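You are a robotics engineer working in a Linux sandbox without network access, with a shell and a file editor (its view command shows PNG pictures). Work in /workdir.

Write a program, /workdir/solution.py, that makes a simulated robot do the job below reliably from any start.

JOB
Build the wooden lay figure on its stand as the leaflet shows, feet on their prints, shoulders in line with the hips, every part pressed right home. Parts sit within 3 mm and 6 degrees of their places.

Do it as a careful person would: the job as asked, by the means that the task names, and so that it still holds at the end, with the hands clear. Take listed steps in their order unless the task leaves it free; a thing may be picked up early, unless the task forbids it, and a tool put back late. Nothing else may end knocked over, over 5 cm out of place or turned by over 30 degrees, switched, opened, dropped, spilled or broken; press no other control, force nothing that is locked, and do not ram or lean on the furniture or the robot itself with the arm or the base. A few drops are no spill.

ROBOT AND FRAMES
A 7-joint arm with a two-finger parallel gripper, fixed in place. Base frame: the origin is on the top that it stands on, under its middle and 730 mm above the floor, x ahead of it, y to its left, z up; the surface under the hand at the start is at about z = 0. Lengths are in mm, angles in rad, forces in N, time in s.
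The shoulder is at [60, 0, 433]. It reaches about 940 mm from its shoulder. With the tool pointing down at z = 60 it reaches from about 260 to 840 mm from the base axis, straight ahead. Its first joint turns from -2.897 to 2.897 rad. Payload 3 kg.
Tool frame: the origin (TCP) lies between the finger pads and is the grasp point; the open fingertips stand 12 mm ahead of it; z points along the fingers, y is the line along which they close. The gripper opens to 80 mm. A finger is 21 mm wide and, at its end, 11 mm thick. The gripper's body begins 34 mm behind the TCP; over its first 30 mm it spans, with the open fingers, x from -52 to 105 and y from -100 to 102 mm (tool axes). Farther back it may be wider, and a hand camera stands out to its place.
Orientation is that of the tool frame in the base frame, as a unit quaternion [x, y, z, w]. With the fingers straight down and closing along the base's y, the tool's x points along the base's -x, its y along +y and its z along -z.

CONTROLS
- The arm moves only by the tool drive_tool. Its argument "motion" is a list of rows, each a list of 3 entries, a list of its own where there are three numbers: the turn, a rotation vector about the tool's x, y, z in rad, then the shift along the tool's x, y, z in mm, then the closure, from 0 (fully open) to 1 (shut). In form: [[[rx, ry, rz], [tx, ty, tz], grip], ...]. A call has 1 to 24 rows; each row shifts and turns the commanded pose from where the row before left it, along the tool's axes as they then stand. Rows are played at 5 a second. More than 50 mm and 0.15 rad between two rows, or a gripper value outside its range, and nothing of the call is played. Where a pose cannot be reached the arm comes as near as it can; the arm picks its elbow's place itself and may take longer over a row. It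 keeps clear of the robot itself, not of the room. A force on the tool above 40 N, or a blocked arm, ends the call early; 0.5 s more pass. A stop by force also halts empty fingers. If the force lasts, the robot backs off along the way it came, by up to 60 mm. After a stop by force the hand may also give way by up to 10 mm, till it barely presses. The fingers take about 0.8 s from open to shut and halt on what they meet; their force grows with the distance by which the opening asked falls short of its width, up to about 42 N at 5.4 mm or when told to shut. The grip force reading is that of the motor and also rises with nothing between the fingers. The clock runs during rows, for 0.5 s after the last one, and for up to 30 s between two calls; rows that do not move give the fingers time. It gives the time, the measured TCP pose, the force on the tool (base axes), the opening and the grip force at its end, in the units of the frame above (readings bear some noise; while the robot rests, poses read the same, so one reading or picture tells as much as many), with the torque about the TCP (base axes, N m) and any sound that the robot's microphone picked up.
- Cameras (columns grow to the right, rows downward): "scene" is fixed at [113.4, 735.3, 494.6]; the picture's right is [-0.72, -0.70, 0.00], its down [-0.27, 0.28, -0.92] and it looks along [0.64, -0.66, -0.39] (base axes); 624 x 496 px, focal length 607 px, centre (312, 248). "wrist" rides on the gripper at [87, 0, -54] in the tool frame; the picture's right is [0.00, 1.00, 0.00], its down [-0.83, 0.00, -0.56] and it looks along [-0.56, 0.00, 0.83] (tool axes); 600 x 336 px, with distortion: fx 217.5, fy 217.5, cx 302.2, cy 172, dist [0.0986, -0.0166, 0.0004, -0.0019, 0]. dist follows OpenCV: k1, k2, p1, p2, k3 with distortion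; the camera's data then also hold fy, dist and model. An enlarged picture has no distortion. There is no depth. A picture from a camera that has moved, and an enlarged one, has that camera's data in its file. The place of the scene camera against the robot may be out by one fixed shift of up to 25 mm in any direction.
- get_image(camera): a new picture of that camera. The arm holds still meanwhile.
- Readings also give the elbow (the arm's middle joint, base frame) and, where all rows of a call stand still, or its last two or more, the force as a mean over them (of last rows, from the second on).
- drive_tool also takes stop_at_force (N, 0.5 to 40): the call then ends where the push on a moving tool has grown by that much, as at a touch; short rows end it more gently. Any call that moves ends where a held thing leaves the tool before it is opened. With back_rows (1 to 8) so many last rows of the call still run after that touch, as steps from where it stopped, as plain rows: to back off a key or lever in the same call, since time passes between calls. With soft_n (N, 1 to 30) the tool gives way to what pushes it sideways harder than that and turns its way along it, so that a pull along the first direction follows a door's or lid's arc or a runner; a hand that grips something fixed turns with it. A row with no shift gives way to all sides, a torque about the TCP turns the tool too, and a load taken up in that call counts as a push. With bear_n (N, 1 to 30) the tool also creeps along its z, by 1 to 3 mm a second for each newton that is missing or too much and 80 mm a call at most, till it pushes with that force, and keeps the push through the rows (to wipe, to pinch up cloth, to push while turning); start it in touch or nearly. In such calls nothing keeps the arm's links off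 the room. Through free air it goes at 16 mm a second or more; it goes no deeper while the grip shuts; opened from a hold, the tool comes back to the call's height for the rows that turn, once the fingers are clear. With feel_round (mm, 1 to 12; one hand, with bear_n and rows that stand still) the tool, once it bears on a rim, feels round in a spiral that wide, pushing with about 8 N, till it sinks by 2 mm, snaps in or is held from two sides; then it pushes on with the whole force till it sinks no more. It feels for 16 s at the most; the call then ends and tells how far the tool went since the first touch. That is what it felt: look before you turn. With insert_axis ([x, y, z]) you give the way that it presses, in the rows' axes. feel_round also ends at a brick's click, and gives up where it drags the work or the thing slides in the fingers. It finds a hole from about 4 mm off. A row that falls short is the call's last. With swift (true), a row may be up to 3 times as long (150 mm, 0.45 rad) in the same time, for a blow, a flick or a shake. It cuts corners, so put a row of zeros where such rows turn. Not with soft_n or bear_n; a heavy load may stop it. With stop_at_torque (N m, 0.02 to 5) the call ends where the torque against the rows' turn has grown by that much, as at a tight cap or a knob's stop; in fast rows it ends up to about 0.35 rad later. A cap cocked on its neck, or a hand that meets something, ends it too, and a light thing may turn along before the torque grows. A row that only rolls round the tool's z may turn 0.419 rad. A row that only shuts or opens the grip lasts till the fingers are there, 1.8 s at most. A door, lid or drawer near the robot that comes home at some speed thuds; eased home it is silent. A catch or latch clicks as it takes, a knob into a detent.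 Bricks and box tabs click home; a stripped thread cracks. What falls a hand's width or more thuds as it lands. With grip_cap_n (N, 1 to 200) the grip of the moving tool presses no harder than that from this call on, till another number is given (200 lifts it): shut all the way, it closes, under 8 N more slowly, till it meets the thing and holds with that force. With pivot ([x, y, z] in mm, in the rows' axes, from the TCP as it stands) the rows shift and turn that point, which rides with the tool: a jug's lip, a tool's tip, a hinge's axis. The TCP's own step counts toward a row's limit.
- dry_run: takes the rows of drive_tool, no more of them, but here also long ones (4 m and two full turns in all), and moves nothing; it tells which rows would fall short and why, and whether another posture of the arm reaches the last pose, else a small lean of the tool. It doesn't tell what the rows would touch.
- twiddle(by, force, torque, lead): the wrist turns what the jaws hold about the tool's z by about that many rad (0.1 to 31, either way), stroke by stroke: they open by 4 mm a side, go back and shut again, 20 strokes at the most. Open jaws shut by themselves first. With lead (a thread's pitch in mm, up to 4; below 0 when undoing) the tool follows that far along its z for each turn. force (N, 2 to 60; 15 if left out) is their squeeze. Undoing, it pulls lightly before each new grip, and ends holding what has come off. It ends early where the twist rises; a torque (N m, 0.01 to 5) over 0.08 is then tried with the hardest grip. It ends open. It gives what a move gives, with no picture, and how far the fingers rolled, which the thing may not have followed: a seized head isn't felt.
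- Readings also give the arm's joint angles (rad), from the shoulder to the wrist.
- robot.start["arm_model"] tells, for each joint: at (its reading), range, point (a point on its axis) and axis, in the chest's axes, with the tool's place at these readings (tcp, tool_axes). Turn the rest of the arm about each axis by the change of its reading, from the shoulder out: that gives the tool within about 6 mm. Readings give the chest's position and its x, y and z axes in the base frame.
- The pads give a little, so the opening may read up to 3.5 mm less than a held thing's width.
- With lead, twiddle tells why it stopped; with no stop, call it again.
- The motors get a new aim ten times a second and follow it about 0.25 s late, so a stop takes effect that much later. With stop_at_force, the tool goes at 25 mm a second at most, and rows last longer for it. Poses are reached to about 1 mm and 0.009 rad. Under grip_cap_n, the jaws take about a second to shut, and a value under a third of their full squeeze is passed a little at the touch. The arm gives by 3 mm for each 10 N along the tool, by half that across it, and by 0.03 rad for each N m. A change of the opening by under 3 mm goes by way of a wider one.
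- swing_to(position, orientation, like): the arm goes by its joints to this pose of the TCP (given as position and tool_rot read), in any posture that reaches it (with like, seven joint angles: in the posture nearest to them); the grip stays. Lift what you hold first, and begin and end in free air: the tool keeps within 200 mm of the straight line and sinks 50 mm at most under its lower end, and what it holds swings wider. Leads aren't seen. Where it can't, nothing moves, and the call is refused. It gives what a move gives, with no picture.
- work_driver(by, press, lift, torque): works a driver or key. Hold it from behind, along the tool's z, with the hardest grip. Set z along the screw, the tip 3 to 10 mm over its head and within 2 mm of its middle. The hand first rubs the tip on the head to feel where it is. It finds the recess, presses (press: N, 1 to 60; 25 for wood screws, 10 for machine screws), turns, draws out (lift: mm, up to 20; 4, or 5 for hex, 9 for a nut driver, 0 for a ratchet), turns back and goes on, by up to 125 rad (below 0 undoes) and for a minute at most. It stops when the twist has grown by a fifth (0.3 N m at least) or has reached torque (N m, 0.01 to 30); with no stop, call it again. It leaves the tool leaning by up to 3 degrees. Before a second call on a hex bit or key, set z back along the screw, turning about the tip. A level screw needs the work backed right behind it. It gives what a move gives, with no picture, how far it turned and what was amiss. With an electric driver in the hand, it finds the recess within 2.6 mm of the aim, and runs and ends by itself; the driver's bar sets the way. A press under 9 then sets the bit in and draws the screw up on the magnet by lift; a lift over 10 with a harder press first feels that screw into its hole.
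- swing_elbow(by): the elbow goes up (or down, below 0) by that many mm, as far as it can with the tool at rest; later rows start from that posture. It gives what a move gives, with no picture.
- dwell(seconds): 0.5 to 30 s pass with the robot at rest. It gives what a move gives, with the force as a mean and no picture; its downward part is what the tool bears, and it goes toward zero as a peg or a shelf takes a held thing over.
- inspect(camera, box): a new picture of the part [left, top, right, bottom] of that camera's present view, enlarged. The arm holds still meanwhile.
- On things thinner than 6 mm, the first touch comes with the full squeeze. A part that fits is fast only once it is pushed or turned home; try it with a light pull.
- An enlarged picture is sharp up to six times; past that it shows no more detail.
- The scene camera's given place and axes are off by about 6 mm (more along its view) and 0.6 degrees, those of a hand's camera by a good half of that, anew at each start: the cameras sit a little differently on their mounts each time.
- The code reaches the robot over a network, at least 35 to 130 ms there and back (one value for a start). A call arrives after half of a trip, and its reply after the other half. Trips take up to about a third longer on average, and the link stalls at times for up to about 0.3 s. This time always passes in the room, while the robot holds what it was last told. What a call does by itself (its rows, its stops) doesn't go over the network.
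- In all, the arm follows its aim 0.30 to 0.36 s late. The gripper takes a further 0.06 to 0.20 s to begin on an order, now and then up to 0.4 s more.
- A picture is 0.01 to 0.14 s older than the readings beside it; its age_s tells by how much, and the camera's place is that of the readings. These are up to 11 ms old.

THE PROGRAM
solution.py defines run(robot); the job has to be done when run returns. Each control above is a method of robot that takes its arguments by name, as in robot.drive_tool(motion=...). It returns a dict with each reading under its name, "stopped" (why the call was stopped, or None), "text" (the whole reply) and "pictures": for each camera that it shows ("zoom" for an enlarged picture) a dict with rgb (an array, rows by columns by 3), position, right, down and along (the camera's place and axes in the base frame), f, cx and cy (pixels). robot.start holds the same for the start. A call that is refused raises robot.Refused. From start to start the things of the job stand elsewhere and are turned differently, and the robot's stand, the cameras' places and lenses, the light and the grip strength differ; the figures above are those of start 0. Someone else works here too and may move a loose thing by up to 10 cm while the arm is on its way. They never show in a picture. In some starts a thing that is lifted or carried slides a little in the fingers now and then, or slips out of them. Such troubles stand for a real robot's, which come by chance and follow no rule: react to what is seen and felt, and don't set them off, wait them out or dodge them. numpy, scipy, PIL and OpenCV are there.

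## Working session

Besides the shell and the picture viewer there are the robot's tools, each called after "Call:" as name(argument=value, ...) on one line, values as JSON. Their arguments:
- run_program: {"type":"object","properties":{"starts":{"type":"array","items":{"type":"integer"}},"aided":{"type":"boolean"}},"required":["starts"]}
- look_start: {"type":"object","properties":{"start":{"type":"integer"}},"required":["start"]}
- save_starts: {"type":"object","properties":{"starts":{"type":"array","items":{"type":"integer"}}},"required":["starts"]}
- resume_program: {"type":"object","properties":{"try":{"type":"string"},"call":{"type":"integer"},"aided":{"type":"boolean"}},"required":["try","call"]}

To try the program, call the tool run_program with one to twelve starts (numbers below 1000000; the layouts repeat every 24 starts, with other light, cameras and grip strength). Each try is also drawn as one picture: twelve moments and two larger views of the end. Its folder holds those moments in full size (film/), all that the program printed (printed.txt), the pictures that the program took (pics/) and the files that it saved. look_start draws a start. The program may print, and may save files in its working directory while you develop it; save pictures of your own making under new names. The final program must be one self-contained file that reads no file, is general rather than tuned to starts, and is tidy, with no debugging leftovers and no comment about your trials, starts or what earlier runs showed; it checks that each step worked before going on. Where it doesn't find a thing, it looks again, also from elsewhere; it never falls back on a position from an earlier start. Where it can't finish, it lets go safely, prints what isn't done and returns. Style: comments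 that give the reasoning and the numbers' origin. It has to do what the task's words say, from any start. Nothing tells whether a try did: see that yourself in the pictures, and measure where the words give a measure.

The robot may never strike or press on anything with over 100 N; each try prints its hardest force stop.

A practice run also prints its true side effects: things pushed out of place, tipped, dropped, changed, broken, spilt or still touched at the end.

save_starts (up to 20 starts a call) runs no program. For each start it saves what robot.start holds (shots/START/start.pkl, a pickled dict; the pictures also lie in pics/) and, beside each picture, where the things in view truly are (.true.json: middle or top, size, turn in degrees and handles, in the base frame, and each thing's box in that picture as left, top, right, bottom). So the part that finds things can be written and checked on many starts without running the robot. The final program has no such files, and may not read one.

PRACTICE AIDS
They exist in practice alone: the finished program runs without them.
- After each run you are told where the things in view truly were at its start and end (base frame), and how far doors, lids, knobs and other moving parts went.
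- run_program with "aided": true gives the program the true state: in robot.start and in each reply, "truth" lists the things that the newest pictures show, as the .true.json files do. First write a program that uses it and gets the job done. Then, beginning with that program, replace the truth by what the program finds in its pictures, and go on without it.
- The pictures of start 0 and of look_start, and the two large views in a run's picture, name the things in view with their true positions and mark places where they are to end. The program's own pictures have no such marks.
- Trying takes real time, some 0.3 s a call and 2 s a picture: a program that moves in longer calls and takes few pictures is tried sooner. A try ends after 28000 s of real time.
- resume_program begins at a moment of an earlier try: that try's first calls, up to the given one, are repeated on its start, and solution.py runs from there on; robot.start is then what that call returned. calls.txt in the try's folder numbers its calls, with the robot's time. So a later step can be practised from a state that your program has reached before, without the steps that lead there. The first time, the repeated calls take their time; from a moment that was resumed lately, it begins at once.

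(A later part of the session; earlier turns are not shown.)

```bash
cd /workdir && cat src/j_job.py
```

```text
# ---------------------------------------------------------------------------
# The job.
# ---------------------------------------------------------------------------
IN_HAND = (3, 0.7, 3, 0.06, 0.15, 0.06)  # the pads centre a part, but it may slide and swivel between them
EASY, HARD, DESPERATE = 4.0, 7.0, 13.0  # limits for a Move's cost
UNLATCHED = ("pelvis", "arm")  # these only rest in their places; all other joints latch with a snap
NOTHING_TO_MEASURE = ValueError, IndexError, cv2.error  # what comes of a picture that shows none of what it should
MOST_SETBACKS, MOST_PARKINGS, MOST_RESEATINGS = 25, 5, 2  # in all, for each kind of part, and for each place


class Builder:
    def __init__(self, controls):
        self.robot = Robot(controls)
        self.world = World(self.robot)
        self.move = None  # the one by which the held part was taken
        self.calibrated = self.surveyed = self.looked_ahead = self.finished = False
        self.setbacks = self.setbacks_at_grip = 0
        self.reseated = Counter()
        self.toe_checks = {4, 6, 9, 13}  # counts of parts: after the shins, the thighs, the chest and the head

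    def work(self):
        while not self.finished and self.setbacks < MOST_SETBACKS:
            try:
                self.advance()
            except (Trouble, self.robot.controls.Refused, *NOTHING_TO_MEASURE) as trouble:
                print(f"Setback: {trouble}.")
                self.setbacks, self.surveyed = self.setbacks + 1, False

    def advance(self):
        """Do the next thing that the state of the work calls for."""
        world = self.world
        if self.robot.opening < EMPTY:
            world.held = None
        if not self.calibrated:
            world.find_stand()
            world.calibrate_wrist()
            self.calibrated = True
        elif not self.surveyed:
            if world.leaflet is None:
                world.find_leaflet()
            world.survey()
            if not world.scene_aligned:
                world.align_scene()
            self.surveyed = True
        elif world.held:
            self.deliver()
        elif self.can_mend():
            self.reseat(*world.amiss)
        elif self.open_joints() > 0 and len(world.built) in self.toe_checks:
            self.toe_checks.remove(len(world.built))
            self.latch_feet()
        elif world.due()[0]:
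            self.fetch(self.clear_ahead() or self.choose())
        else:
            self.look_over()

    def can_mend(self):
        return self.world.amiss and self.reseated[self.world.amiss[1].tobytes()] < MOST_RESEATINGS

    def open_joints(self):
        """How many of the figure's joints have not been heard to latch, or have been heard to come loose."""
        return sum(kind not in UNLATCHED for kind, _ in self.world.built) - self.robot.latched

    def latch_feet(self):
        """A shin's snap may pop its foot loose. No push from above latches that again, but a touch on the toe does."""
        world, robot, space = self.world, self.robot, self.world.space()
        for _, home in world.built[:2]:
            plan = self.open_joints() > 0 and toe_touch(space, world.stand @ home)
            if plan:
                over, out = plan
                world.step_clear(space)
                robot.open_to(0)
                world.travel(space, *out)
                robot.feel_to(over, 8)
                robot.settle(over, np.zeros(3), 0.7)
                robot.drive(shift(0, 0, -5) @ over, 1, stop_at_force=2)  # a hard push would twist the foot
                robot.feel_to(over)
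                robot.feel_to(out[0], 8)

    def look_over(self):
        """The last check. If a joint is still open, it may be the head's, which gets another push."""
        world = self.world
        world.review()
        if world.due()[0]:
            raise Trouble(f"the {world.due()[0]} has come off")
        if not self.can_mend() and self.open_joints() > 0:
            kind, (home,) = STEPS[-1]
            world.amiss = Part(kind, world.stand @ home), home
        self.finished = not self.can_mend()

    def clear_ahead(self):
        """A move that brings forward a part which the finished figure would put out of reach, or None."""
        world, later = self.world, copy(self.world)
        if self.looked_ahead or world.due()[0] in ("foot", "shin"):  # so far the figure is lower than a loose thigh
            return None
        for kind, homes in STEPS:
            parts = [part for part in later.loose if part.kind == kind]
            for part in parts if kind != world.due()[0] and not world.parked[kind] else []:
                trapped = all(plan(later, part, EASY).cost == np.inf for plan in (homing, parking))
                if trapped and (move := parking(world, part, EASY)).cost < np.inf:
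                    return move
            if parts:
                later.built = later.built + [(kind, home) for home in homes]
                later.loose = [part for part in later.loose if part.kind != kind]
        self.looked_ahead = True
        return None

    def choose(self):
        """The next move toward the leaflet's next step."""
        world, kind = self.world, self.world.due()[0]
        parts, may_park = [part for part in world.loose if part.kind == kind], world.parked[kind] < MOST_PARKINGS
        if not parts:
            raise Trouble(f"no {kind} is to be seen")
        # The harder of a pair goes first, so that it has the choice of places.
        for direct in sorted((homing(world, part, HARD) for part in parts), key=lambda move: -move.cost):
            if direct.cost > EASY and may_park:  # laid down in the open, it may be taken in a better way
                limit = min(direct.cost - 1.5, HARD)
                move = parking(world, direct.part, limit)
                if move.cost < limit and (direct.cost == np.inf or homing(*after(world, move), limit).cost < limit):
                    return move
            if direct.cost < np.inf:
                return direct
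        neighbours = [other for other in world.loose if other.kind != kind and not world.parked[other.kind]
                      and any(norm(other.middle() - part.middle()) < 70 + part.shape.radius for part in parts)]
        for plan, candidates, limit in ((parking, neighbours, HARD), (parking, parts * may_park, DESPERATE),
                                        (homing, parts, DESPERATE), (prising, parts * may_park, DESPERATE)):
            for part in candidates:
                if (move := plan(world, part, limit)).cost < np.inf:
                    return move
        raise Trouble(f"the {kind} can't be gripped")

    def grip(self, move):
        world, robot, part, take = self.world, self.robot, move.part, move.take
        space = world.space()
        world.step_clear(space)
        robot.open_to(take.opening)
        world.shunned.append(take.tool)  # till it has worked
        world.travel(space, *take.empty)
        world.check_parts()
        robot.feel_to(shift(*25 * unit((take.empty[0] - take.tool)[:3, 3])) @ take.tool, 10)
        tool = world.refit(part).pose @ inv(part.pose) @ take.tool
        robot.feel_to(tool)
        robot.settle(tool, move.contact, 0.7)
        robot.open_to(0)
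        if not max(move.width - 5, EMPTY) < robot.opening < take.opening - 6:
            found = robot.opening
            robot.open_to(take.opening)
            raise Trouble(f"the fingers closed to {found} mm on the {part.kind} of {move.width} mm")
        world.shunned.pop()
        world.loose.remove(part)
        world.held = Part(part.kind, inv(move.final), IN_HAND, move.contact)
        self.move, self.setbacks_at_grip = move, self.setbacks

    def fetch(self, move):
        world, robot = self.world, self.robot
        self.grip(move)
        gripped = robot.tool
        if not robot.drive(shift(0, 0, move.take.lift) @ gripped, 3, stop_at_force=TOUCH):
            if robot.opening > EMPTY:  # pulling on would drag along whatever holds it
                robot.drive(gripped, 2, stop_at_force=4)
            world.loose.append(move.part)
            world.shunned.append(move.take.tool)
            self.let_go(move.take)
            raise Trouble(f"the {move.part.kind} is caught")
        robot.feel_to(move.take.laden[0], 10)

    def measure(self, at_figure=False):
        """Find how the part sits in the fingers; at the figure, also where that stands as the cameras see it."""
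        world, robot, held, pinch = self.world, self.robot, self.world.held, self.move.contact
        views = world.close_views(apply(robot.tool, held.middle()) - 8 * EZ * at_figure,
                                  held.shape.radius + (28 if at_figure else 15))
        others = world.fixtures() + world.loose

        def fitted(start, searches):
            part = Part(held.kind, start, IN_HAND, pinch)
            fit([part], [copy(view) for view in views], searches, others, SCENE_SLACK)  # a fit moves its views
            return part

        part = fitted(held.pose, (3, 1.5, 0.8))
        if part.support < max(0.6, held.support - 0.1):  # it may have slid, rolled or swivelled: search, then refine
            for scatter in np.repeat([1.7, 0.6], [70, 15]):
                nudge = shift(*pinch) @ step(scatter * world.chance.normal(0, IN_HAND) * [1, 0, 1, 1, 1, 0.5])
                other = fitted(nudge @ shift(*-pinch) @ (held if scatter > 1 else part).pose, (4, 2, 0.8))
                part = other if other.support > part.support + 0.02 else part
        if at_figure:
            figure = world.figure((2, 2, 0.5, 0.002, 0.002, 0.01))
            fit([part, figure], views, (4, 2, 1.2, 0.7), world.surroundings() + world.loose, SCENE_SLACK)
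            if figure.support > 0.35:
                world.stand = levelled(figure.pose)
            elif figure.seen > 25:
                raise Trouble("the figure isn't where it was")
        if part.support < 0.45:
            raise Dangling(f"the {held.kind} can't be made out in the fingers")
        world.held = part

    def deliver(self):
        """Mount the held part if it is due and the grip allows. After two setbacks with it, a fresh grip is best."""
        world, move = self.world, self.move
        world.step_clear(world.space())
        try:
            if self.setbacks < self.setbacks_at_grip + 2:
                self.measure()
                # Once measured in the fingers, the part needs 1 mm less allowance than the plan gave it.
                stop = move.part.kind == world.due()[0] and homes_of(world, world.held).stop(
                    inv(world.held.pose), move.width, limit=HARD, least=TIGHT - 1)
                if stop:
                    return self.mount(stop)
        except Dangling:  # carried about in a survey, it would drop just anywhere
            self.set_down()
            raise
        self.set_down()
        if norm((move.leave.place - world.stand)[:2, 3]) < 2 * SHOULDER_X:  # it was bound for the figure
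            world.shunned.append(move.leave.tool)
            raise Trouble(f"the {move.part.kind} needs another grip")

    def tool_over(self, seat, height):
        """The tool's pose with the held part at that height over a seat on the stand."""
        return self.world.stand @ shift(0, 0, height) @ seat @ inv(self.world.held.pose)

    def height_over(self, seat):
        return (inv(self.world.stand @ seat) @ self.robot.tool @ self.world.held.pose)[2, 3]

    def hover(self, seat, height):
        """Bring the part over its seat, till pictures of both show it within 0.6 mm: a third of what a pin catches."""
        robot = self.robot
        robot.feel_to(self.tool_over(seat, height + 2))
        for _ in range(3):
            self.measure(at_figure=True)
            mouth, goal = self.world.held.pose[:3, 3], self.tool_over(seat, height)
            miss = apply(goal, mouth) - apply(robot.tool, mouth)
            if norm(miss[:2]) < 0.6 and norm(rotvec(inv(goal) @ robot.tool)) < 0.03:
                return
            robot.feel_to(goal, 3)
            robot.settle(goal, mouth)
            if norm(miss[:2]) < 1.5:
                return

    def press(self, seat, aside=(0, 0, 0)):
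        """Push the part down on its seat; True if it snapped home.

        On top of its pin it gets little force, on a tight stretch of the way much, and at home twice what latches a
        joint, or twice that again while there is no snap. An arm gets less: it tips the figure and turns in the pads.
        """
        robot, kind, before = self.robot, self.world.held.kind, self.robot.latched
        on_top, on_the_way, at_home = (2.5, 8, 2) if kind == "arm" else (4, 24, 6)  # N
        robot.drive(shift(*aside) @ self.tool_over(seat, -1), 1.2, stop_at_force=4)
        for _ in range(14):
            above, done = self.height_over(seat), kind in UNLATCHED or robot.latched > before
            wanted = on_top if above > entered(kind) else on_the_way if above > 2 else at_home * (2 - done)
            if robot.force[2] > wanted:
                break
            robot.bear(wanted + 1)
        if robot.force[2] > 5:
            robot.bear(4)
        return robot.latched > before and above < 2.5

    def mount(self, stop):
        world, robot, kind = self.world, self.robot, self.world.held.kind
        seat = inv(world.stand) @ stop.place
        world.travel(world.space(), *stop.laden)
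        self.measure()
        for aside in np.r_[np.zeros((2, 3)), ring(1.6, 1.6, 0, 5)]:  # twice as aimed, then round about
            self.hover(seat, stop.lift)
            if self.press(seat, aside):
                break
            if self.height_over(seat) < entered(kind):  # without a snap, it may only have slid up between the fingers
                with suppress(Trouble):
                    self.measure()
                if self.height_over(seat) < entered(kind):
                    break  # never pull at a part that is in: the pelvis would come off the legs
            robot.drive(self.tool_over(seat, stop.lift), 2)
        else:
            world.shunned.append(stop.tool)
            raise Trouble(f"the {kind} didn't go home")
        self.leave_on(min(world.due()[1], key=lambda home: norm((home - seat)[:3, 3])), stop)

    def reseat(self, part, home):
        """Grip a part of the figure that isn't quite home, turn it into line and press it down again."""
        world, robot = self.world, self.robot
        self.reseated[home.tobytes()] += 1
        whole, world.built = world.built, [entry for entry in world.built if entry[1] is not home]
        site = Site(world, part, part.twins(24), lift=0)
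        move = Move(part, site, site, HARD)
        try:
            if move.cost < np.inf:
                world.loose.append(part)
                self.grip(move)
                self.measure(at_figure=True)  # the closing fingers may have turned it
                now = inv(world.stand) @ robot.tool @ world.held.pose
                seat = min(Part(part.kind, home).twins(360), key=lambda seat: norm((seat - now)[:3, :3].ravel()))
                self.press(seat)
                self.leave_on(home, move.take)
        finally:  # whatever happens, the hand must not pull at the figure
            if world.held:
                self.let_go(move.take)
            if part in world.loose:
                world.loose.remove(part)
            if move.cost == np.inf:
                world.built = whole

    def let_go(self, stop):
        self.world.held = None
        self.robot.open_to(stop.opening)
        self.robot.feel_to(shift(*(stop.empty[0] - stop.tool)[:3, 3]) @ self.robot.tool, 8)

    def leave_on(self, home, stop):
        """Let go of the part on the figure, and see that it stays in its place."""
        world, kind, count = self.world, self.world.held.kind, len(self.world.built)
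        world.built.append((kind, home))
        self.let_go(stop)
        shape = SHAPES[kind]
        world.judge(world.close_views(apply(world.stand @ home, shape.centre), shape.radius + 25), count)
        if len(world.built) == count:
            raise Trouble(f"the {kind} didn't stay in its place")
        if world.amiss:
            world.review()

    def set_down(self):
        """Leave the held part on a free spot or, failing that, where it came from."""
        world, robot, held = self.world, self.robot, self.world.held
        stop = parking_for(world, held).stop(inv(held.pose), self.move.width) or self.move.take
        world.travel(world.space(), *stop.laden)
        # It may have slid since it was last seen, so the whole way down is felt.
        robot.drive(shift(0, 0, stop.lift) @ stop.tool, 5, stop_at_force=4)
        if not robot.stopped:
            robot.drive(shift(0, 0, -1.5) @ stop.tool, 1.5, stop_at_force=4)
        world.loose.append(Part(held.kind, stop.place))
        world.parked[held.kind] += 1
        self.surveyed = stop.place[2, 2] > 0.99  # if it isn't standing, it may roll or topple
        self.let_go(stop)

    def stand_down(self):
        """Leave nothing in the hand and the hand clear, and tell what isn't done."""
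        world, robot = self.world, self.robot
        if world.held:
            try:
                self.set_down()
            except (Trouble, robot.controls.Refused):  # lower it onto whatever lies below
                robot.drive(shift(0, 0, -robot.tool[2, 3]) @ robot.tool, 5, stop_at_force=3)
                world.held = None
                robot.open_to(min(robot.opening + 12, FULLY_OPEN))
        if world.bench is not None:
            with suppress(Trouble, robot.controls.Refused):
                world.look_round(apply(world.stand, [150 * EZ]), 400, 1, on_table=False)  # well back from the figure
        if world.wanted():
            print(f"Not done: {', '.join(world.wanted())} not on the figure.")
        elif world.amiss:
            print(f"Not done: the {world.amiss[0].kind} may not be right home.")
        elif not self.finished:
            print("Not done: the figure could not be checked.")
        else:
            print("The figure is built" + (", but a joint wasn't heard to latch." if self.open_joints() > 0 else "."))


def run(robot):
    builder = Builder(robot)
    try:
        builder.work()
    finally:
        builder.stand_down()
```

```bash
cd /workdir && cat src/d_robot.py src/i_plan.py
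```

```text
# ---------------------------------------------------------------------------
# The robot: its kinematics, its moves and its cameras.
# ---------------------------------------------------------------------------
DOWN = pose(np.diag([-1.0, 1.0, -1.0]))  # fingers down, closing along y
FULLY_OPEN, EMPTY = 80.0, 1.5  # openings; even a pin reads 3 mm
GIVE = 0.35  # mm for each N, of the arm and the figure together
TOUCH = 8.0  # N: well above the readings' noise, and too little to shift the mat
CRAMPED = 0.1  # rad: any nearer to the end of a joint's range, a swing picks another posture than the one asked for


class Trouble(Exception):
    """A step did not work out; whoever catches this has to look again."""


class Dangling(Trouble):
    """The held part hangs from the fingers in some unknown way."""


class Kinematics:
    """The arm model of robot.start, for many postures at once."""

    def __init__(self, start):
        model, chest = start["arm_model"], pose(np.transpose(start["chest axes"]), start["chest position"])
        self.zero = np.array(model["at"])
        # The model is good to about 6 mm, so a little of each end of a joint's range is left unused.
        self.low, self.high = (np.array(model["range"]) + [0.05, -0.05]).T
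        self.points = apply(chest, model["point"])
        self.axes = unit(np.array(model["axis"]) @ chest[:3, :3].T)
        self.crosses = np.cross(np.eye(3), self.axes[:, None])
        self.tool = chest @ pose(np.transpose(model["tool_axes"]), model["tcp"])

    def forward(self, q):
        """For each posture: the tool's pose, a point on each joint's axis, and those axes."""
        moved, points, axes = np.tile(np.eye(4), (len(q), 1, 1)), [], []
        for point, axis, cross, angle in zip(self.points, self.axes, self.crosses, (q - self.zero).T[..., None, None]):
            rot = moved[:, :3, :3]
            points.append(rot @ point + moved[:, :3, 3])
            axes.append(rot @ axis)
            moved[:, :3, :3] = rot @ (np.eye(3) + np.sin(angle) * cross + (1 - np.cos(angle)) * (cross @ cross))
            moved[:, :3, 3] = points[-1] - moved[:, :3, :3] @ point
        return moved @ self.tool, np.stack(points, 1), np.stack(axes, 1)

    def leeway(self, q):
        """How far each posture is from the end of a joint's range."""
        return np.minimum(q - self.low, self.high - q).min(-1)

    def links(self, q):
        """For each posture, the middles of the balls that make up the forearm and the wrist."""
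        _, points, axes = self.forward(q)
        elbow, wrist, last = points[:, [3, 4, 6]].swapaxes(0, 1)
        last = last + axes[:, 6] * ((wrist - last) * axes[:, 6]).sum(1, keepdims=True)
        balls = [wrist + share * (elbow - wrist) for share in (0, 0.15, 0.3, 0.45, 0.6, 0.8, 1)]
        balls += [b + side * 65 * axes[:, 5] for b in balls[:3] for side in (-1, 1)] + [(wrist + last) / 2, last]
        return np.stack(balls, 1)

    def guess(self, goals, twist):
        """Elbow up and facing the wrist, the last joint taking up the tool's heading."""
        wrist = goals[:, :3, 3] - 200 * goals[:, :3, 2] - self.points[0]
        facing = np.arctan2(wrist[:, 1], wrist[:, 0])
        roll = facing - np.arctan2(goals[:, 1, 0] + goals[:, 0, 1], goals[:, 0, 0] - goals[:, 1, 1]) + np.pi - twist
        middle = (self.low[6] + self.high[6]) / 2
        q = np.tile([0, 0.4, 0, 1.9, 0, 0.9, 0], (len(goals), 1)) + np.outer(twist != 0, [0, 0, 0, 0.8, 0, -0.7, 0])
        q[:, 0], q[:, 4], q[:, 6] = facing, twist, (roll - middle + np.pi) % (2 * np.pi) - np.pi + middle
        return q

    def solve(self, goals, seed=None, twist=0.0):
        """Postures for the tool poses, and the strain of each: 0 is easy, 1 is awkward, inf is out of reach.

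        They lie near the `seed` posture or, without one, have the forearm rolled by about `twist`.
        """
        goals = np.reshape(goals, (-1, 4, 4))
        twist = np.broadcast_to(twist, len(goals))
        q = self.guess(goals, twist) if seed is None else np.tile(seed, (len(goals), 1))
        for round_ in range(32):
            tools, points, axes = self.forward(q)
            # Lengths are counted in units of 300 mm, about a link, to weigh as much as angles.
            miss = np.c_[(goals - tools)[:, :3, 3] / 300, rotvec(goals[:, :3, :3] @ tools[:, :3, :3].swapaxes(1, 2))]
            rates = np.concatenate([np.cross(axes, tools[:, None, :3, 3] - points) / 300, axes], 2)
            agility = rates.swapaxes(1, 2) @ rates
            if seed is not None and abs(miss).max() < 1e-4:
                break
            urge = (rates @ miss[..., None])[..., 0]
            rates = rates * ~((q <= self.low) & (urge < 0) | (q >= self.high) & (urge > 0))[..., None]
            # The spare joint keeps the elbow up and the forearm as asked; the last rounds only close the gap.
            wish = np.zeros_like(q)
            if seed is None and round_ < 20:
                wish[:, 2], wish[:, 4] = -0.3 * q[:, 2] * (twist == 0), 0.1 * (twist - q[:, 4])
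            rest = miss - (wish[:, None] @ rates)[:, 0]
            damped = rates.swapaxes(1, 2) @ rates + 1e-3 * np.eye(6)
            change = wish + (rates @ np.linalg.solve(damped, rest[..., None]))[..., 0]
            q = np.clip(q + change * np.minimum(1, 0.35 / (abs(change).max(1, keepdims=True) + 1e-9)),
                        self.low, self.high)
        agility = np.sqrt(np.maximum(np.linalg.eigvalsh(agility)[:, 0], 0))
        strain = np.clip(1 - agility / 0.3, 0, 1) + 0.7 * np.clip(1 - self.leeway(q) / 0.3, 0, 1) + 0.3 * abs(q[:, 2])
        return q, np.where((norm(miss) < 0.003) & (agility > 0.06), strain, np.inf)


def camera_pose(picture):
    u, _, v = np.linalg.svd(np.c_[picture["right"], picture["down"], picture["along"]])
    return pose(u @ v, picture["position"])


class Robot:
    """The controls, with the latest readings and what is known of the cameras' true places."""

    def __init__(self, controls):
        self.controls, self.lenses = controls, controls.start["pictures"]
        self.kinematics = Kinematics(controls.start)
        self.closure, self.latched = 0.0, 0  # the latter counts the joints' snaps, less their pops
        self.read(controls.start)
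        self.given_mount = inv(self.tool) @ camera_pose(self.lenses["wrist"])
        self.mount = self.given_mount
        self.scene_eye = camera_pose(self.lenses["scene"])

    def read(self, reply):
        self.tool = pose(Rotation.from_quat(reply["tool_rot"]).as_matrix(), reply["position"])
        self.q, self.opening = np.array(reply["joint angles"]), reply["grip_width"]
        self.force, self.stopped = np.array(reply["force"]), reply["stopped"]
        self.listen(reply)

    def listen(self, reply):
        sounds = " ".join(line for line in reply["text"].splitlines() if line.startswith("heard"))
        self.latched += sounds.count("snap") - sounds.count("pop")

    def rows_to(self, goal, pace):
        """Rows for a straight move of at most `pace` mm a row. They count from the measured pose."""
        way, spin = (goal - self.tool)[:3, 3], rotvec(inv(self.tool) @ goal)
        count = int(max(norm(way) / pace, norm(spin) / 0.1)) + 1
        return [[(spin / count).tolist(), (way / count @ (self.tool @ turn(spin * i / count))[:3, :3]).tolist(),
                 self.closure] for i in range(count)]

    def play(self, rows, **options):
        """Play the rows; True if they ran to their end."""
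        for first in range(0, len(rows), 24):
            self.read(self.controls.drive_tool(motion=rows[first:first + 24], **options))
            if self.stopped:
                return False
        return True

    def pause(self, count=1):
        return [[[0, 0, 0], [0, 0, 0], self.closure]] * count

    def drive(self, goal, pace=20.0, **options):
        return self.play(self.rows_to(goal, pace) + self.pause(), **options)

    def feel_to(self, goal, pace=5.0):
        """A straight move among things, which stops at a touch."""
        if not self.drive(goal, pace, stop_at_force=TOUCH):
            raise Trouble(f"a move was stopped ({self.stopped})")

    def settle(self, goal, point, within=0.35):
        """A move ends up to 1 mm off. The readings show that, so shift by what a point of the tool still lacks."""
        for _ in range(4):
            left = apply(goal, point) - apply(self.tool, point)
            if norm(left) < within:
                break
            self.feel_to(shift(*left) @ self.tool)

    def bear(self, push):
        """One step toward a downward push of that many N, giving way to what pushes from the side."""
        way = GIVE * self.force * [0.4, 0.4, 1] - [0, 0, GIVE * push]
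        self.drive(shift(*np.maximum(way, -2.2)) @ self.tool, 1.2)

    def open_to(self, width):
        closure = float(np.clip(1 - width / FULLY_OPEN, 0, 1))
        if closure != self.closure:
            self.closure = closure
            self.play(self.pause(3))

    def swing(self, goal, q, origin=None):
        origin = self.q if origin is None else origin
        try:
            self.read(self.controls.swing_to(position=goal[:3, 3].tolist(), like=q.tolist(),
                                             orientation=Rotation.from_matrix(goal[:3, :3]).as_quat().tolist()))
        except self.controls.Refused as refusal:
            if abs(q - origin).max() > 0.3:  # a long arc strays too far from its chord, but its halves don't
                self.swing_joints((origin + q) / 2, origin)
                self.swing(goal, q, (origin + q) / 2)
            elif self.drive(goal) and norm((goal - self.tool)[:3, 3]) > 5:  # a short one is as good as straight
                raise Trouble(f"the arm refused a swing ({refusal})") from refusal
        if self.stopped:
            raise Trouble(f"a swing was stopped ({self.stopped})")

    def swing_joints(self, q, origin=None):
        self.swing(self.kinematics.forward(q[None])[0][0], q, origin)

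    def glide(self, q):
        """Go the way of a swing, but at 100 mm a second, so that a part that slips out isn't flung away."""
        postures = np.linspace(self.q, q, 400)
        tools = self.kinematics.forward(postures)[0]
        steps = inv(tools[:-1]) @ tools[1:]
        rows = np.cumsum(np.maximum(norm(steps[:, :3, 3]) / 20, norm(rotvec(steps)) / 0.1))
        marks = np.r_[0, np.searchsorted(rows, np.arange(1, rows[-1])), len(rows)]
        for first in range(0, len(marks) - 1, 16):
            leg = marks[first:first + 17]
            moves = inv(tools[leg[:-1]]) @ tools[leg[1:]]
            if not self.play([[rotvec(move).tolist(), move[:3, 3].tolist(), self.closure] for move in moves]):
                raise Trouble(f"a carry was stopped ({self.stopped})")
            planned = postures[leg[-1]]  # in rows the arm picks its elbow's place itself
            if abs(self.q - planned).max() > 0.2 and self.kinematics.leeway(planned) > CRAMPED:
                self.swing_joints(planned)

    def eye(self, camera):
        return self.tool @ self.mount if camera == "wrist" else self.scene_eye

    def look(self, point=None, half=0.0, camera="wrist"):
        """A picture of `half` mm above and below a point or, without one, of all that the camera sees."""
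        lens = self.lenses[camera]
        size = np.array(np.shape(lens["rgb"])[1::-1])
        middle, extent = size / 2, size / 2
        if point is not None:
            local = apply(inv(self.eye(camera)), point)
            flat = local[:2] / max(local[2], 1)
            k1, k2 = lens.get("dist", (0, 0))[:2]
            spread = min(flat @ flat, 2.5)  # that of the wrist picture's corners
            middle = lens["f"] * flat * (1 + k1 * spread + k2 * spread ** 2) + [lens["cx"], lens["cy"]]
            extent = extent * np.clip(half * lens["f"] / max(local[2], 1) / extent[1], 1 / 6, 1)
            middle = np.clip(middle, extent, size - extent)
        corners = np.round(np.r_[middle - extent, middle + extent]).astype(int).tolist()
        reply = self.controls.inspect(camera=camera, box=corners)
        self.listen(reply)
        picture = reply["pictures"]["zoom"]
        if camera == "wrist":
            # The camera's axes come with more digits than the tool's.
            self.tool = pose((camera_pose(picture) @ inv(self.given_mount))[:3, :3], self.tool[:3, 3])
        return View(camera, picture, self.eye(camera), self.tool, self.opening, self.kinematics.links(self.q[None])[0])


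# ---------------------------------------------------------------------------
# Choosing a grip with which a part can be both taken and put in its place.
# ---------------------------------------------------------------------------
def holds(part):
    """Where a part has two opposite faces for the pads: (pose with y along the closing line, width, cost)."""
    kind = part.kind
    if kind == "arm":
        found = [(shift(*SHOULDER) @ turn(a * EZ) @ DOWN, 17.6, 0) for a in circle(2)]
        cocking = 1.5 * (part.pose[2, 2] > 0.9)  # pulled by its limb, an upright arm may jam its peg in the slot
        # Farther from the peg, a slight turn in the fingers moves it more; held by its forearm, it tends to swivel.
        for a, b, share, width, cost in ((SHOULDER, ELBOW, 0.4, 15.2, 0.4), (SHOULDER, ELBOW, 0.6, 14.2, 0.6),
                                         (ELBOW, WRIST, 0.38, 12.9, 2)):
            along = shift(*a + share * (b - a)) @ swing(EZ, b - a)
            found += [(along @ turn(c * EZ), width, cost + cocking) for c in circle(12)]
        return found
    # The widest ring near the top (height, width, spin, cost), so that the squeeze has no slope to act on.
    rings = {"foot": [(16.4, 15.1, a, 0) for a in circle(12)], "shin": [(40, 18, 0, 0)], "thigh": [(50, 22.8, 0, 0)],
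             "pelvis": [(10, 32.8, 0, 0), (8, 52.2, np.pi / 2, 1)], "waist": [(8.5, 25.8, 0, 0)],
             "chest": [(27, 33.8, 0, 0), (39, 54.5, np.pi / 2, 1)], "neck": [(11, 13.4, 0, 0)],
             "head": [(20, 25.3, 0, 0)]}[kind]
    if kind != "head":  # the pin is a last resort: a short slide and the part is gone
        spins = circle(12)[:12 // LOOKALIKES.get(kind, 12)]
        rings += [(HEIGHT[kind] + 5, 5, a, 1.5) for a in spins]
    # One that lies in a corner may be fetched out by its two ends.
    length = HEIGHT[kind] + PIN_LENGTH * (kind != "head")
    return [(shift(0, 0, z) @ turn(a * EZ) @ DOWN, width, cost) for z, width, a, cost in rings] + [
        (shift(0, 0, length / 2) @ turn(a * EZ) @ turn(side * np.pi / 2 * EX), length, 2.5)
        for a in circle(1 + (kind == "foot")) for side in (-1, 1)]


# Where on the pad the part is touched (x, z, cost): the nearer to its border, the sooner it is lost. The very tips
# may even shoot a round part away as they close.
CONTACTS = sorted(((x, z, (x / 7) ** 2 + ((z - GROOVE) / 7) ** 2 + max(z - 9, 0) ** 2 * 0.6) for x in (0, -3, 3, -6, 6)
                   for z in (GROOVE, 5, 7, 8.5, 10, 11)), key=lambda contact: contact[2])


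def outward(kind, pose_):
    """The way to leave by: an upright arm moves aside as it rises, so that its hand stays clear."""
    return EZ + pose_[:3, 0] if kind == "arm" and pose_[2, 2] > 0.9 else EZ


class Stop:
    """Where the hand holds a part at rest, with its ways in and out when empty and when laden."""

    def __init__(self, place, tool, lift, opening, empty, laden, cost):
        self.place, self.tool, self.lift, self.opening = place, tool, lift, opening
        self.empty, self.laden, self.cost = empty, laden, cost


class Site:
    """The poses that a part has, or may be given, at one end of a move; each with a cost."""

    def __init__(self, world, part, places, costs=0.0, lift=5.0):
        self.kind, self.shape, self.places, self.lift = part.kind, part.shape, np.array(places), lift
        self.costs, self.shunned = np.broadcast_to(costs, len(places)), np.reshape(world.shunned, (-1, 4, 4))
        self.space, self.kinematics = world.space(without=[part]), world.robot.kinematics

    def leaning(self, grip):
        """The cost of each place with that grip, from the tool's attitude alone: best upright, with level pads."""
        tools = self.places @ grip
        down, askew = -tools[:, 2, 2], abs(tools[:, 2, 1])
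        sane = (down > -0.2) & (askew < 0.55) & (self.space.height(tools[:, :3, 3] - 180 * tools[:, :3, 2]) > 60)
        return np.where(sane, self.costs + 1.2 * (1 - down) + 2 * askew, np.inf)

    def reach(self, grip, width):
        """Postures and costs for each place; inf where the arm can't get or the hand plainly has no room."""
        tools, costs = self.places @ grip, self.leaning(grip)
        for k in np.flatnonzero(costs < np.inf):
            apart = inv(self.shunned) @ tools[k]
            tried = (norm(apart[:, :3, 3]) < 25) & (norm(rotvec(apart)) < 0.3)
            room = self.space.hand_gap(tools[k] @ shift(0, 0, -16), width + 8)
            costs[k] += 2.5 * tried.sum() if room > 0 else np.inf
        postures, strains = np.zeros((len(tools), 7)), np.full(len(tools), np.inf)
        far = norm(tools[:, :3, 3] - self.kinematics.points[0]) > 900
        tools[far] = tools[far] @ shift(0, 0, -10)  # at the end of the arm's reach, the fingertips may just do
        near_base = norm((tools[:, :3, 3] - 200 * tools[:, :3, 2] - self.kinematics.points[0])[:, :2]) < 270
        # Close to the base, a rolled forearm puts the wrist beside the tool instead of between it and the column.
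        for twists, allowed in (([0], True), ([-2.4, -1.2, 1.2, 2.4], near_base)):
            left = np.repeat(np.flatnonzero((costs < np.inf) & (strains == np.inf) & allowed), len(twists))
            if len(left):
                q, strain = self.kinematics.solve(tools[left], twist=np.resize(twists, len(left)))
                room = self.space.link_gaps(q)
                strain += np.where(room > 2, 0.5 * (len(twists) > 1) + np.maximum(1 - room / 20, 0), np.inf)
                order = np.argsort(-strain)  # the best is written last
                postures[left[order]], strains[left[order]] = q[order], strain[order]
        return postures, costs + strains

    def stop(self, grip, width, reach=None, limit=np.inf, least=TIGHT):
        """The cheapest clear way to hold the part here with that grip, if there is one that costs under `limit`."""
        best, load, (postures, costs) = None, apply(inv(grip), self.shape.sparse_skin), reach or self.reach(grip, width)
        for k in np.argsort(costs):
            tool, lifted = self.places[k] @ grip, shift(0, 0, self.lift) @ self.places[k] @ grip
            if costs[k] >= limit:
                break
            for opening, price in ((min(width + 16, FULLY_OPEN), 0), (width + 8, 0.4)):
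                gap = min(self.space.hand_gap(*hand) for hand in ((tool, opening), (tool, width), (lifted, width)))
                cost = costs[k] + price + 1.5 * max(0, 1 - gap / 8) ** 2
                if gap < least or cost >= limit:
                    continue
                (q,), (strain,) = self.kinematics.solve(tool, postures[k])
                if strain == np.inf:
                    break
                laden = self.space.way_out(lifted, q, width, load, outward(self.kind, self.places[k]))
                empty = laden and self.space.plus(apply(self.places[k], self.shape.skin)).way_out(tool, q, opening)
                if empty:
                    best, limit = Stop(self.places[k], tool, self.lift, opening, empty, laden, cost), cost - 0.1
                    break
        return best


class Move:
    """The cheapest grip for taking a part from one site to another; `cost` is inf if none is under `limit`."""

    def __init__(self, part, source, target, limit, tilts=(12, 24, 35, 45, 57, 70, 90, 105, 120), skews=(14, 28, 42)):
        """The hand is tried at these tilts about the closing line, in degrees either way. In a corner the fingers may
        also have to come askew; closing, they turn the light part to suit them."""
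        self.part, self.cost, self.limit = part, np.inf, limit
        axes = (EX, -EX, EZ, -EZ) if part.kind in LOOKALIKES else (EX, -EX)
        skews = [(np.eye(4), 0.0)] + [(turn(np.radians(a) * axis), 1.5 + a / 15) for a in skews for axis in axes]
        queue, ticket = [], itertools.count()
        for (hold, width, cost), tilt in itertools.product(holds(part), np.radians([0, *np.kron(tilts, [1, -1])])):
            final = hold @ turn(tilt * EY)
            leaving = target.leaning(final).min()
            for skew, price in skews if leaving < np.inf else []:
                first = hold @ skew @ turn(tilt * EY)
                # Askew, the part spans more of a pad's 20 mm.
                wide = (width + 20 * np.sqrt(1 - min(skew[1, 1], 1) ** 2)) / skew[1, 1]
                queue.append((cost + price + source.leaning(first).min() + leaving, next(ticket),
                              (first, final, wide, width, cost + price), None))
        # Best first: a grip is looked at more closely only while it may still beat the best one so far.
        heapq.heapify(queue)
        reaches = {}
        while queue and queue[0][0] < self.limit:
            _, _, option, detail = heapq.heappop(queue)
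            first, final, wide, width, cost = option
            if detail:
                self.consider(source, target, *option, *detail)
            elif wide < FULLY_OPEN - 8 and (taking := source.reach(first, wide))[1].min() < np.inf:
                if final.tobytes() not in reaches:
                    reaches[final.tobytes()] = target.reach(final, width)
                leaving = reaches[final.tobytes()]
                for x, z, price in CONTACTS:
                    heapq.heappush(queue, (cost + price + taking[1].min() + leaving[1].min(), next(ticket), option,
                                           (np.array([x, 0, z]), price, taking, leaving)))

    def consider(self, source, target, first, final, wide, width, cost, contact, price, taking, leaving):
        first, final, cost = first @ shift(*-contact), final @ shift(*-contact), cost + price
        # The rest of the part has to stay 0.8 mm clear of the fingers, but for a slight bulge beside the touch.
        bulge = 0.2 if self.part.kind == "foot" else 0.5  # fingertips that reach a foot's heel twist it
        if gaps_to_hand(*apply(inv(final), self.part.shape.skin).T, width + 2 * (0.8 + bulge)).min() < 0.8:
            return
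        take = source.stop(first, wide, taking, self.limit - cost - leaving[1].min())
        leave = take and target.stop(final, width, leaving, self.limit - cost - take.cost)
        if leave:
            self.first, self.final, self.width, self.contact = first, final, width, contact
            self.take, self.leave = take, leave
            self.cost = cost + take.cost + leave.cost
            self.limit = self.cost - 0.25  # a slightly better one isn't worth the search


def source_of(world, part, headings=24):
    racked = part.kind == "arm" and apply(inv(world.bench), part.pose[:3, 3])[2] > RACK_TOP[2, 3] - 10
    return Site(world, part, part.twins(headings), lift=PEG_LENGTH + 5 if racked else 5)


def homes_of(world, part):
    places = np.concatenate([Part(part.kind, world.stand @ home).twins(24) for home in world.due()[1]])
    return Site(world, part, places, lift=entered(part.kind) + 7)  # with its bore or peg 4 mm clear of the figure


def restings(kind, parkings):
    """How a part may be left on the mat: (attitude, height, cost). Lying gets dearer each time it hasn't helped."""
    if kind == "arm":
        # One that lies on its edge can't be turned to suit the figure. Let go of at a slant, it topples onto its back.
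        return [(lie, 0, 0) for lie in lies(kind)[:2]] + [
            (turn(slant * EX) @ lie, 8, 0.5) for lie in lies(kind)[2:] for slant in (-0.4, 0.4)]
    # So low down the hand has no room to turn a foot by a full quarter, but up to 40 degrees it topples onto its sole.
    slants = [(turn(slant * axis), 0, slant) for slant in (0.44, 0.61) for axis in (EY, -EY, -EX) if kind == "foot"]
    lying = [(twin, 0, 2 + 2 * parkings) for lie in lies(kind)[1:] for twin in Part(kind, lie).twins(2)]
    return [(np.eye(4), 0, 0)] + slants + lying


def parking_for(world, part):
    """Free spots on the mat within easy reach: upright if that can be done, else lying."""
    spots = apply(world.bench, grid(*map(np.arange, MAT_LOW + 45, MAT_HIGH - 40, (15, 15)), [MAT_LEVEL]))
    space = world.space(without=[part])
    tall = cKDTree(space.columns.T[space.columns[2] > spots[0, 2] + 5, :2])
    room = np.minimum(tall.query(spots[:, :2])[0], 110)
    # The arm is nimblest about 500 mm out, and the hand needs 150 mm from the figure to lean any way.
    worth = room - 0.3 * abs(norm(spots[:, :2]) - 500) - np.maximum(170 - norm(spots - world.stand[:3, 3]), 0)
    worth[norm(spots - part.middle()) < 40] -= 100  # its present place has been found wanting
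    worth[room < part.shape.radius + 8] = -np.inf
    places, costs = [], []
    for rank in range(2):
        spot = spots[np.argmax(worth)]
        worth[norm(spots - spot) < 70] -= 100
        for attitude, height, cost in restings(part.kind, world.parked[part.kind]):
            lowest = apply(attitude, part.shape.corners)[:, 2].min()
            resting = shift(*-apply(attitude, part.shape.centre)[:2], height - lowest) @ attitude
            places += [shift(*spot) @ turn(a * EZ) @ resting for a in circle(8)]
            costs += [0.4 * rank + cost] * 8
    return Site(world, part, places, costs)


def homing(world, part, limit):
    return Move(part, source_of(world, part), homes_of(world, part), limit)


def parking(world, part, limit):
    return Move(part, source_of(world, part), parking_for(world, part), limit)


def prising(world, part, limit):
    """Parking out of a tight corner: the search takes finer steps, and the light leaflet may nearly be brushed."""
    bold = copy(world)
    bold.margins = {**world.margins, LEAFLET: 1.5}
    return Move(part, source_of(bold, part, 72), parking_for(world, part), limit, range(4, 100, 4), range(5, 45, 5))


def toe_touch(space, foot):
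    """How to set the shut fingertips 3 mm over a foot's toe: (tool pose, way out), or None."""
    # The hand leans toward the figure's front, or at most a quarter turn from it, so that one edge of the tips touches.
    leans = grid(np.radians([25, 32, 40, 48, 56, 65]), np.radians(np.arange(-75, 76, 15)), [1, -1])
    tools = np.array([foot @ shift(*TOE + 3 * EZ) @ turn(way * EZ) @ turn(-lean * EX) @ turn(side * np.pi / 2 * EZ)
                      @ DOWN @ shift(*-TIP_EDGE * [-side, 1, 1]) for lean, way, side in leans])
    postures, strains = space.kinematics.solve(tools)
    costs = np.where(space.link_gaps(postures) > 5, strains + abs(leans[:, :2]).sum(1), np.inf)
    for k in np.argsort(costs)[:np.isfinite(costs).sum()]:
        if space.hand_gap(tools[k], 0) > 2 and (out := space.way_out(tools[k], postures[k], 0)):
            return tools[k], out
    return None


def after(world, move):
    """The world as it will be once the part is parked, and that part."""
    later, parked = copy(world), Part(move.part.kind, move.leave.place)
    later.loose = [parked if part is move.part else part for part in world.loose]
    return later, parked
```

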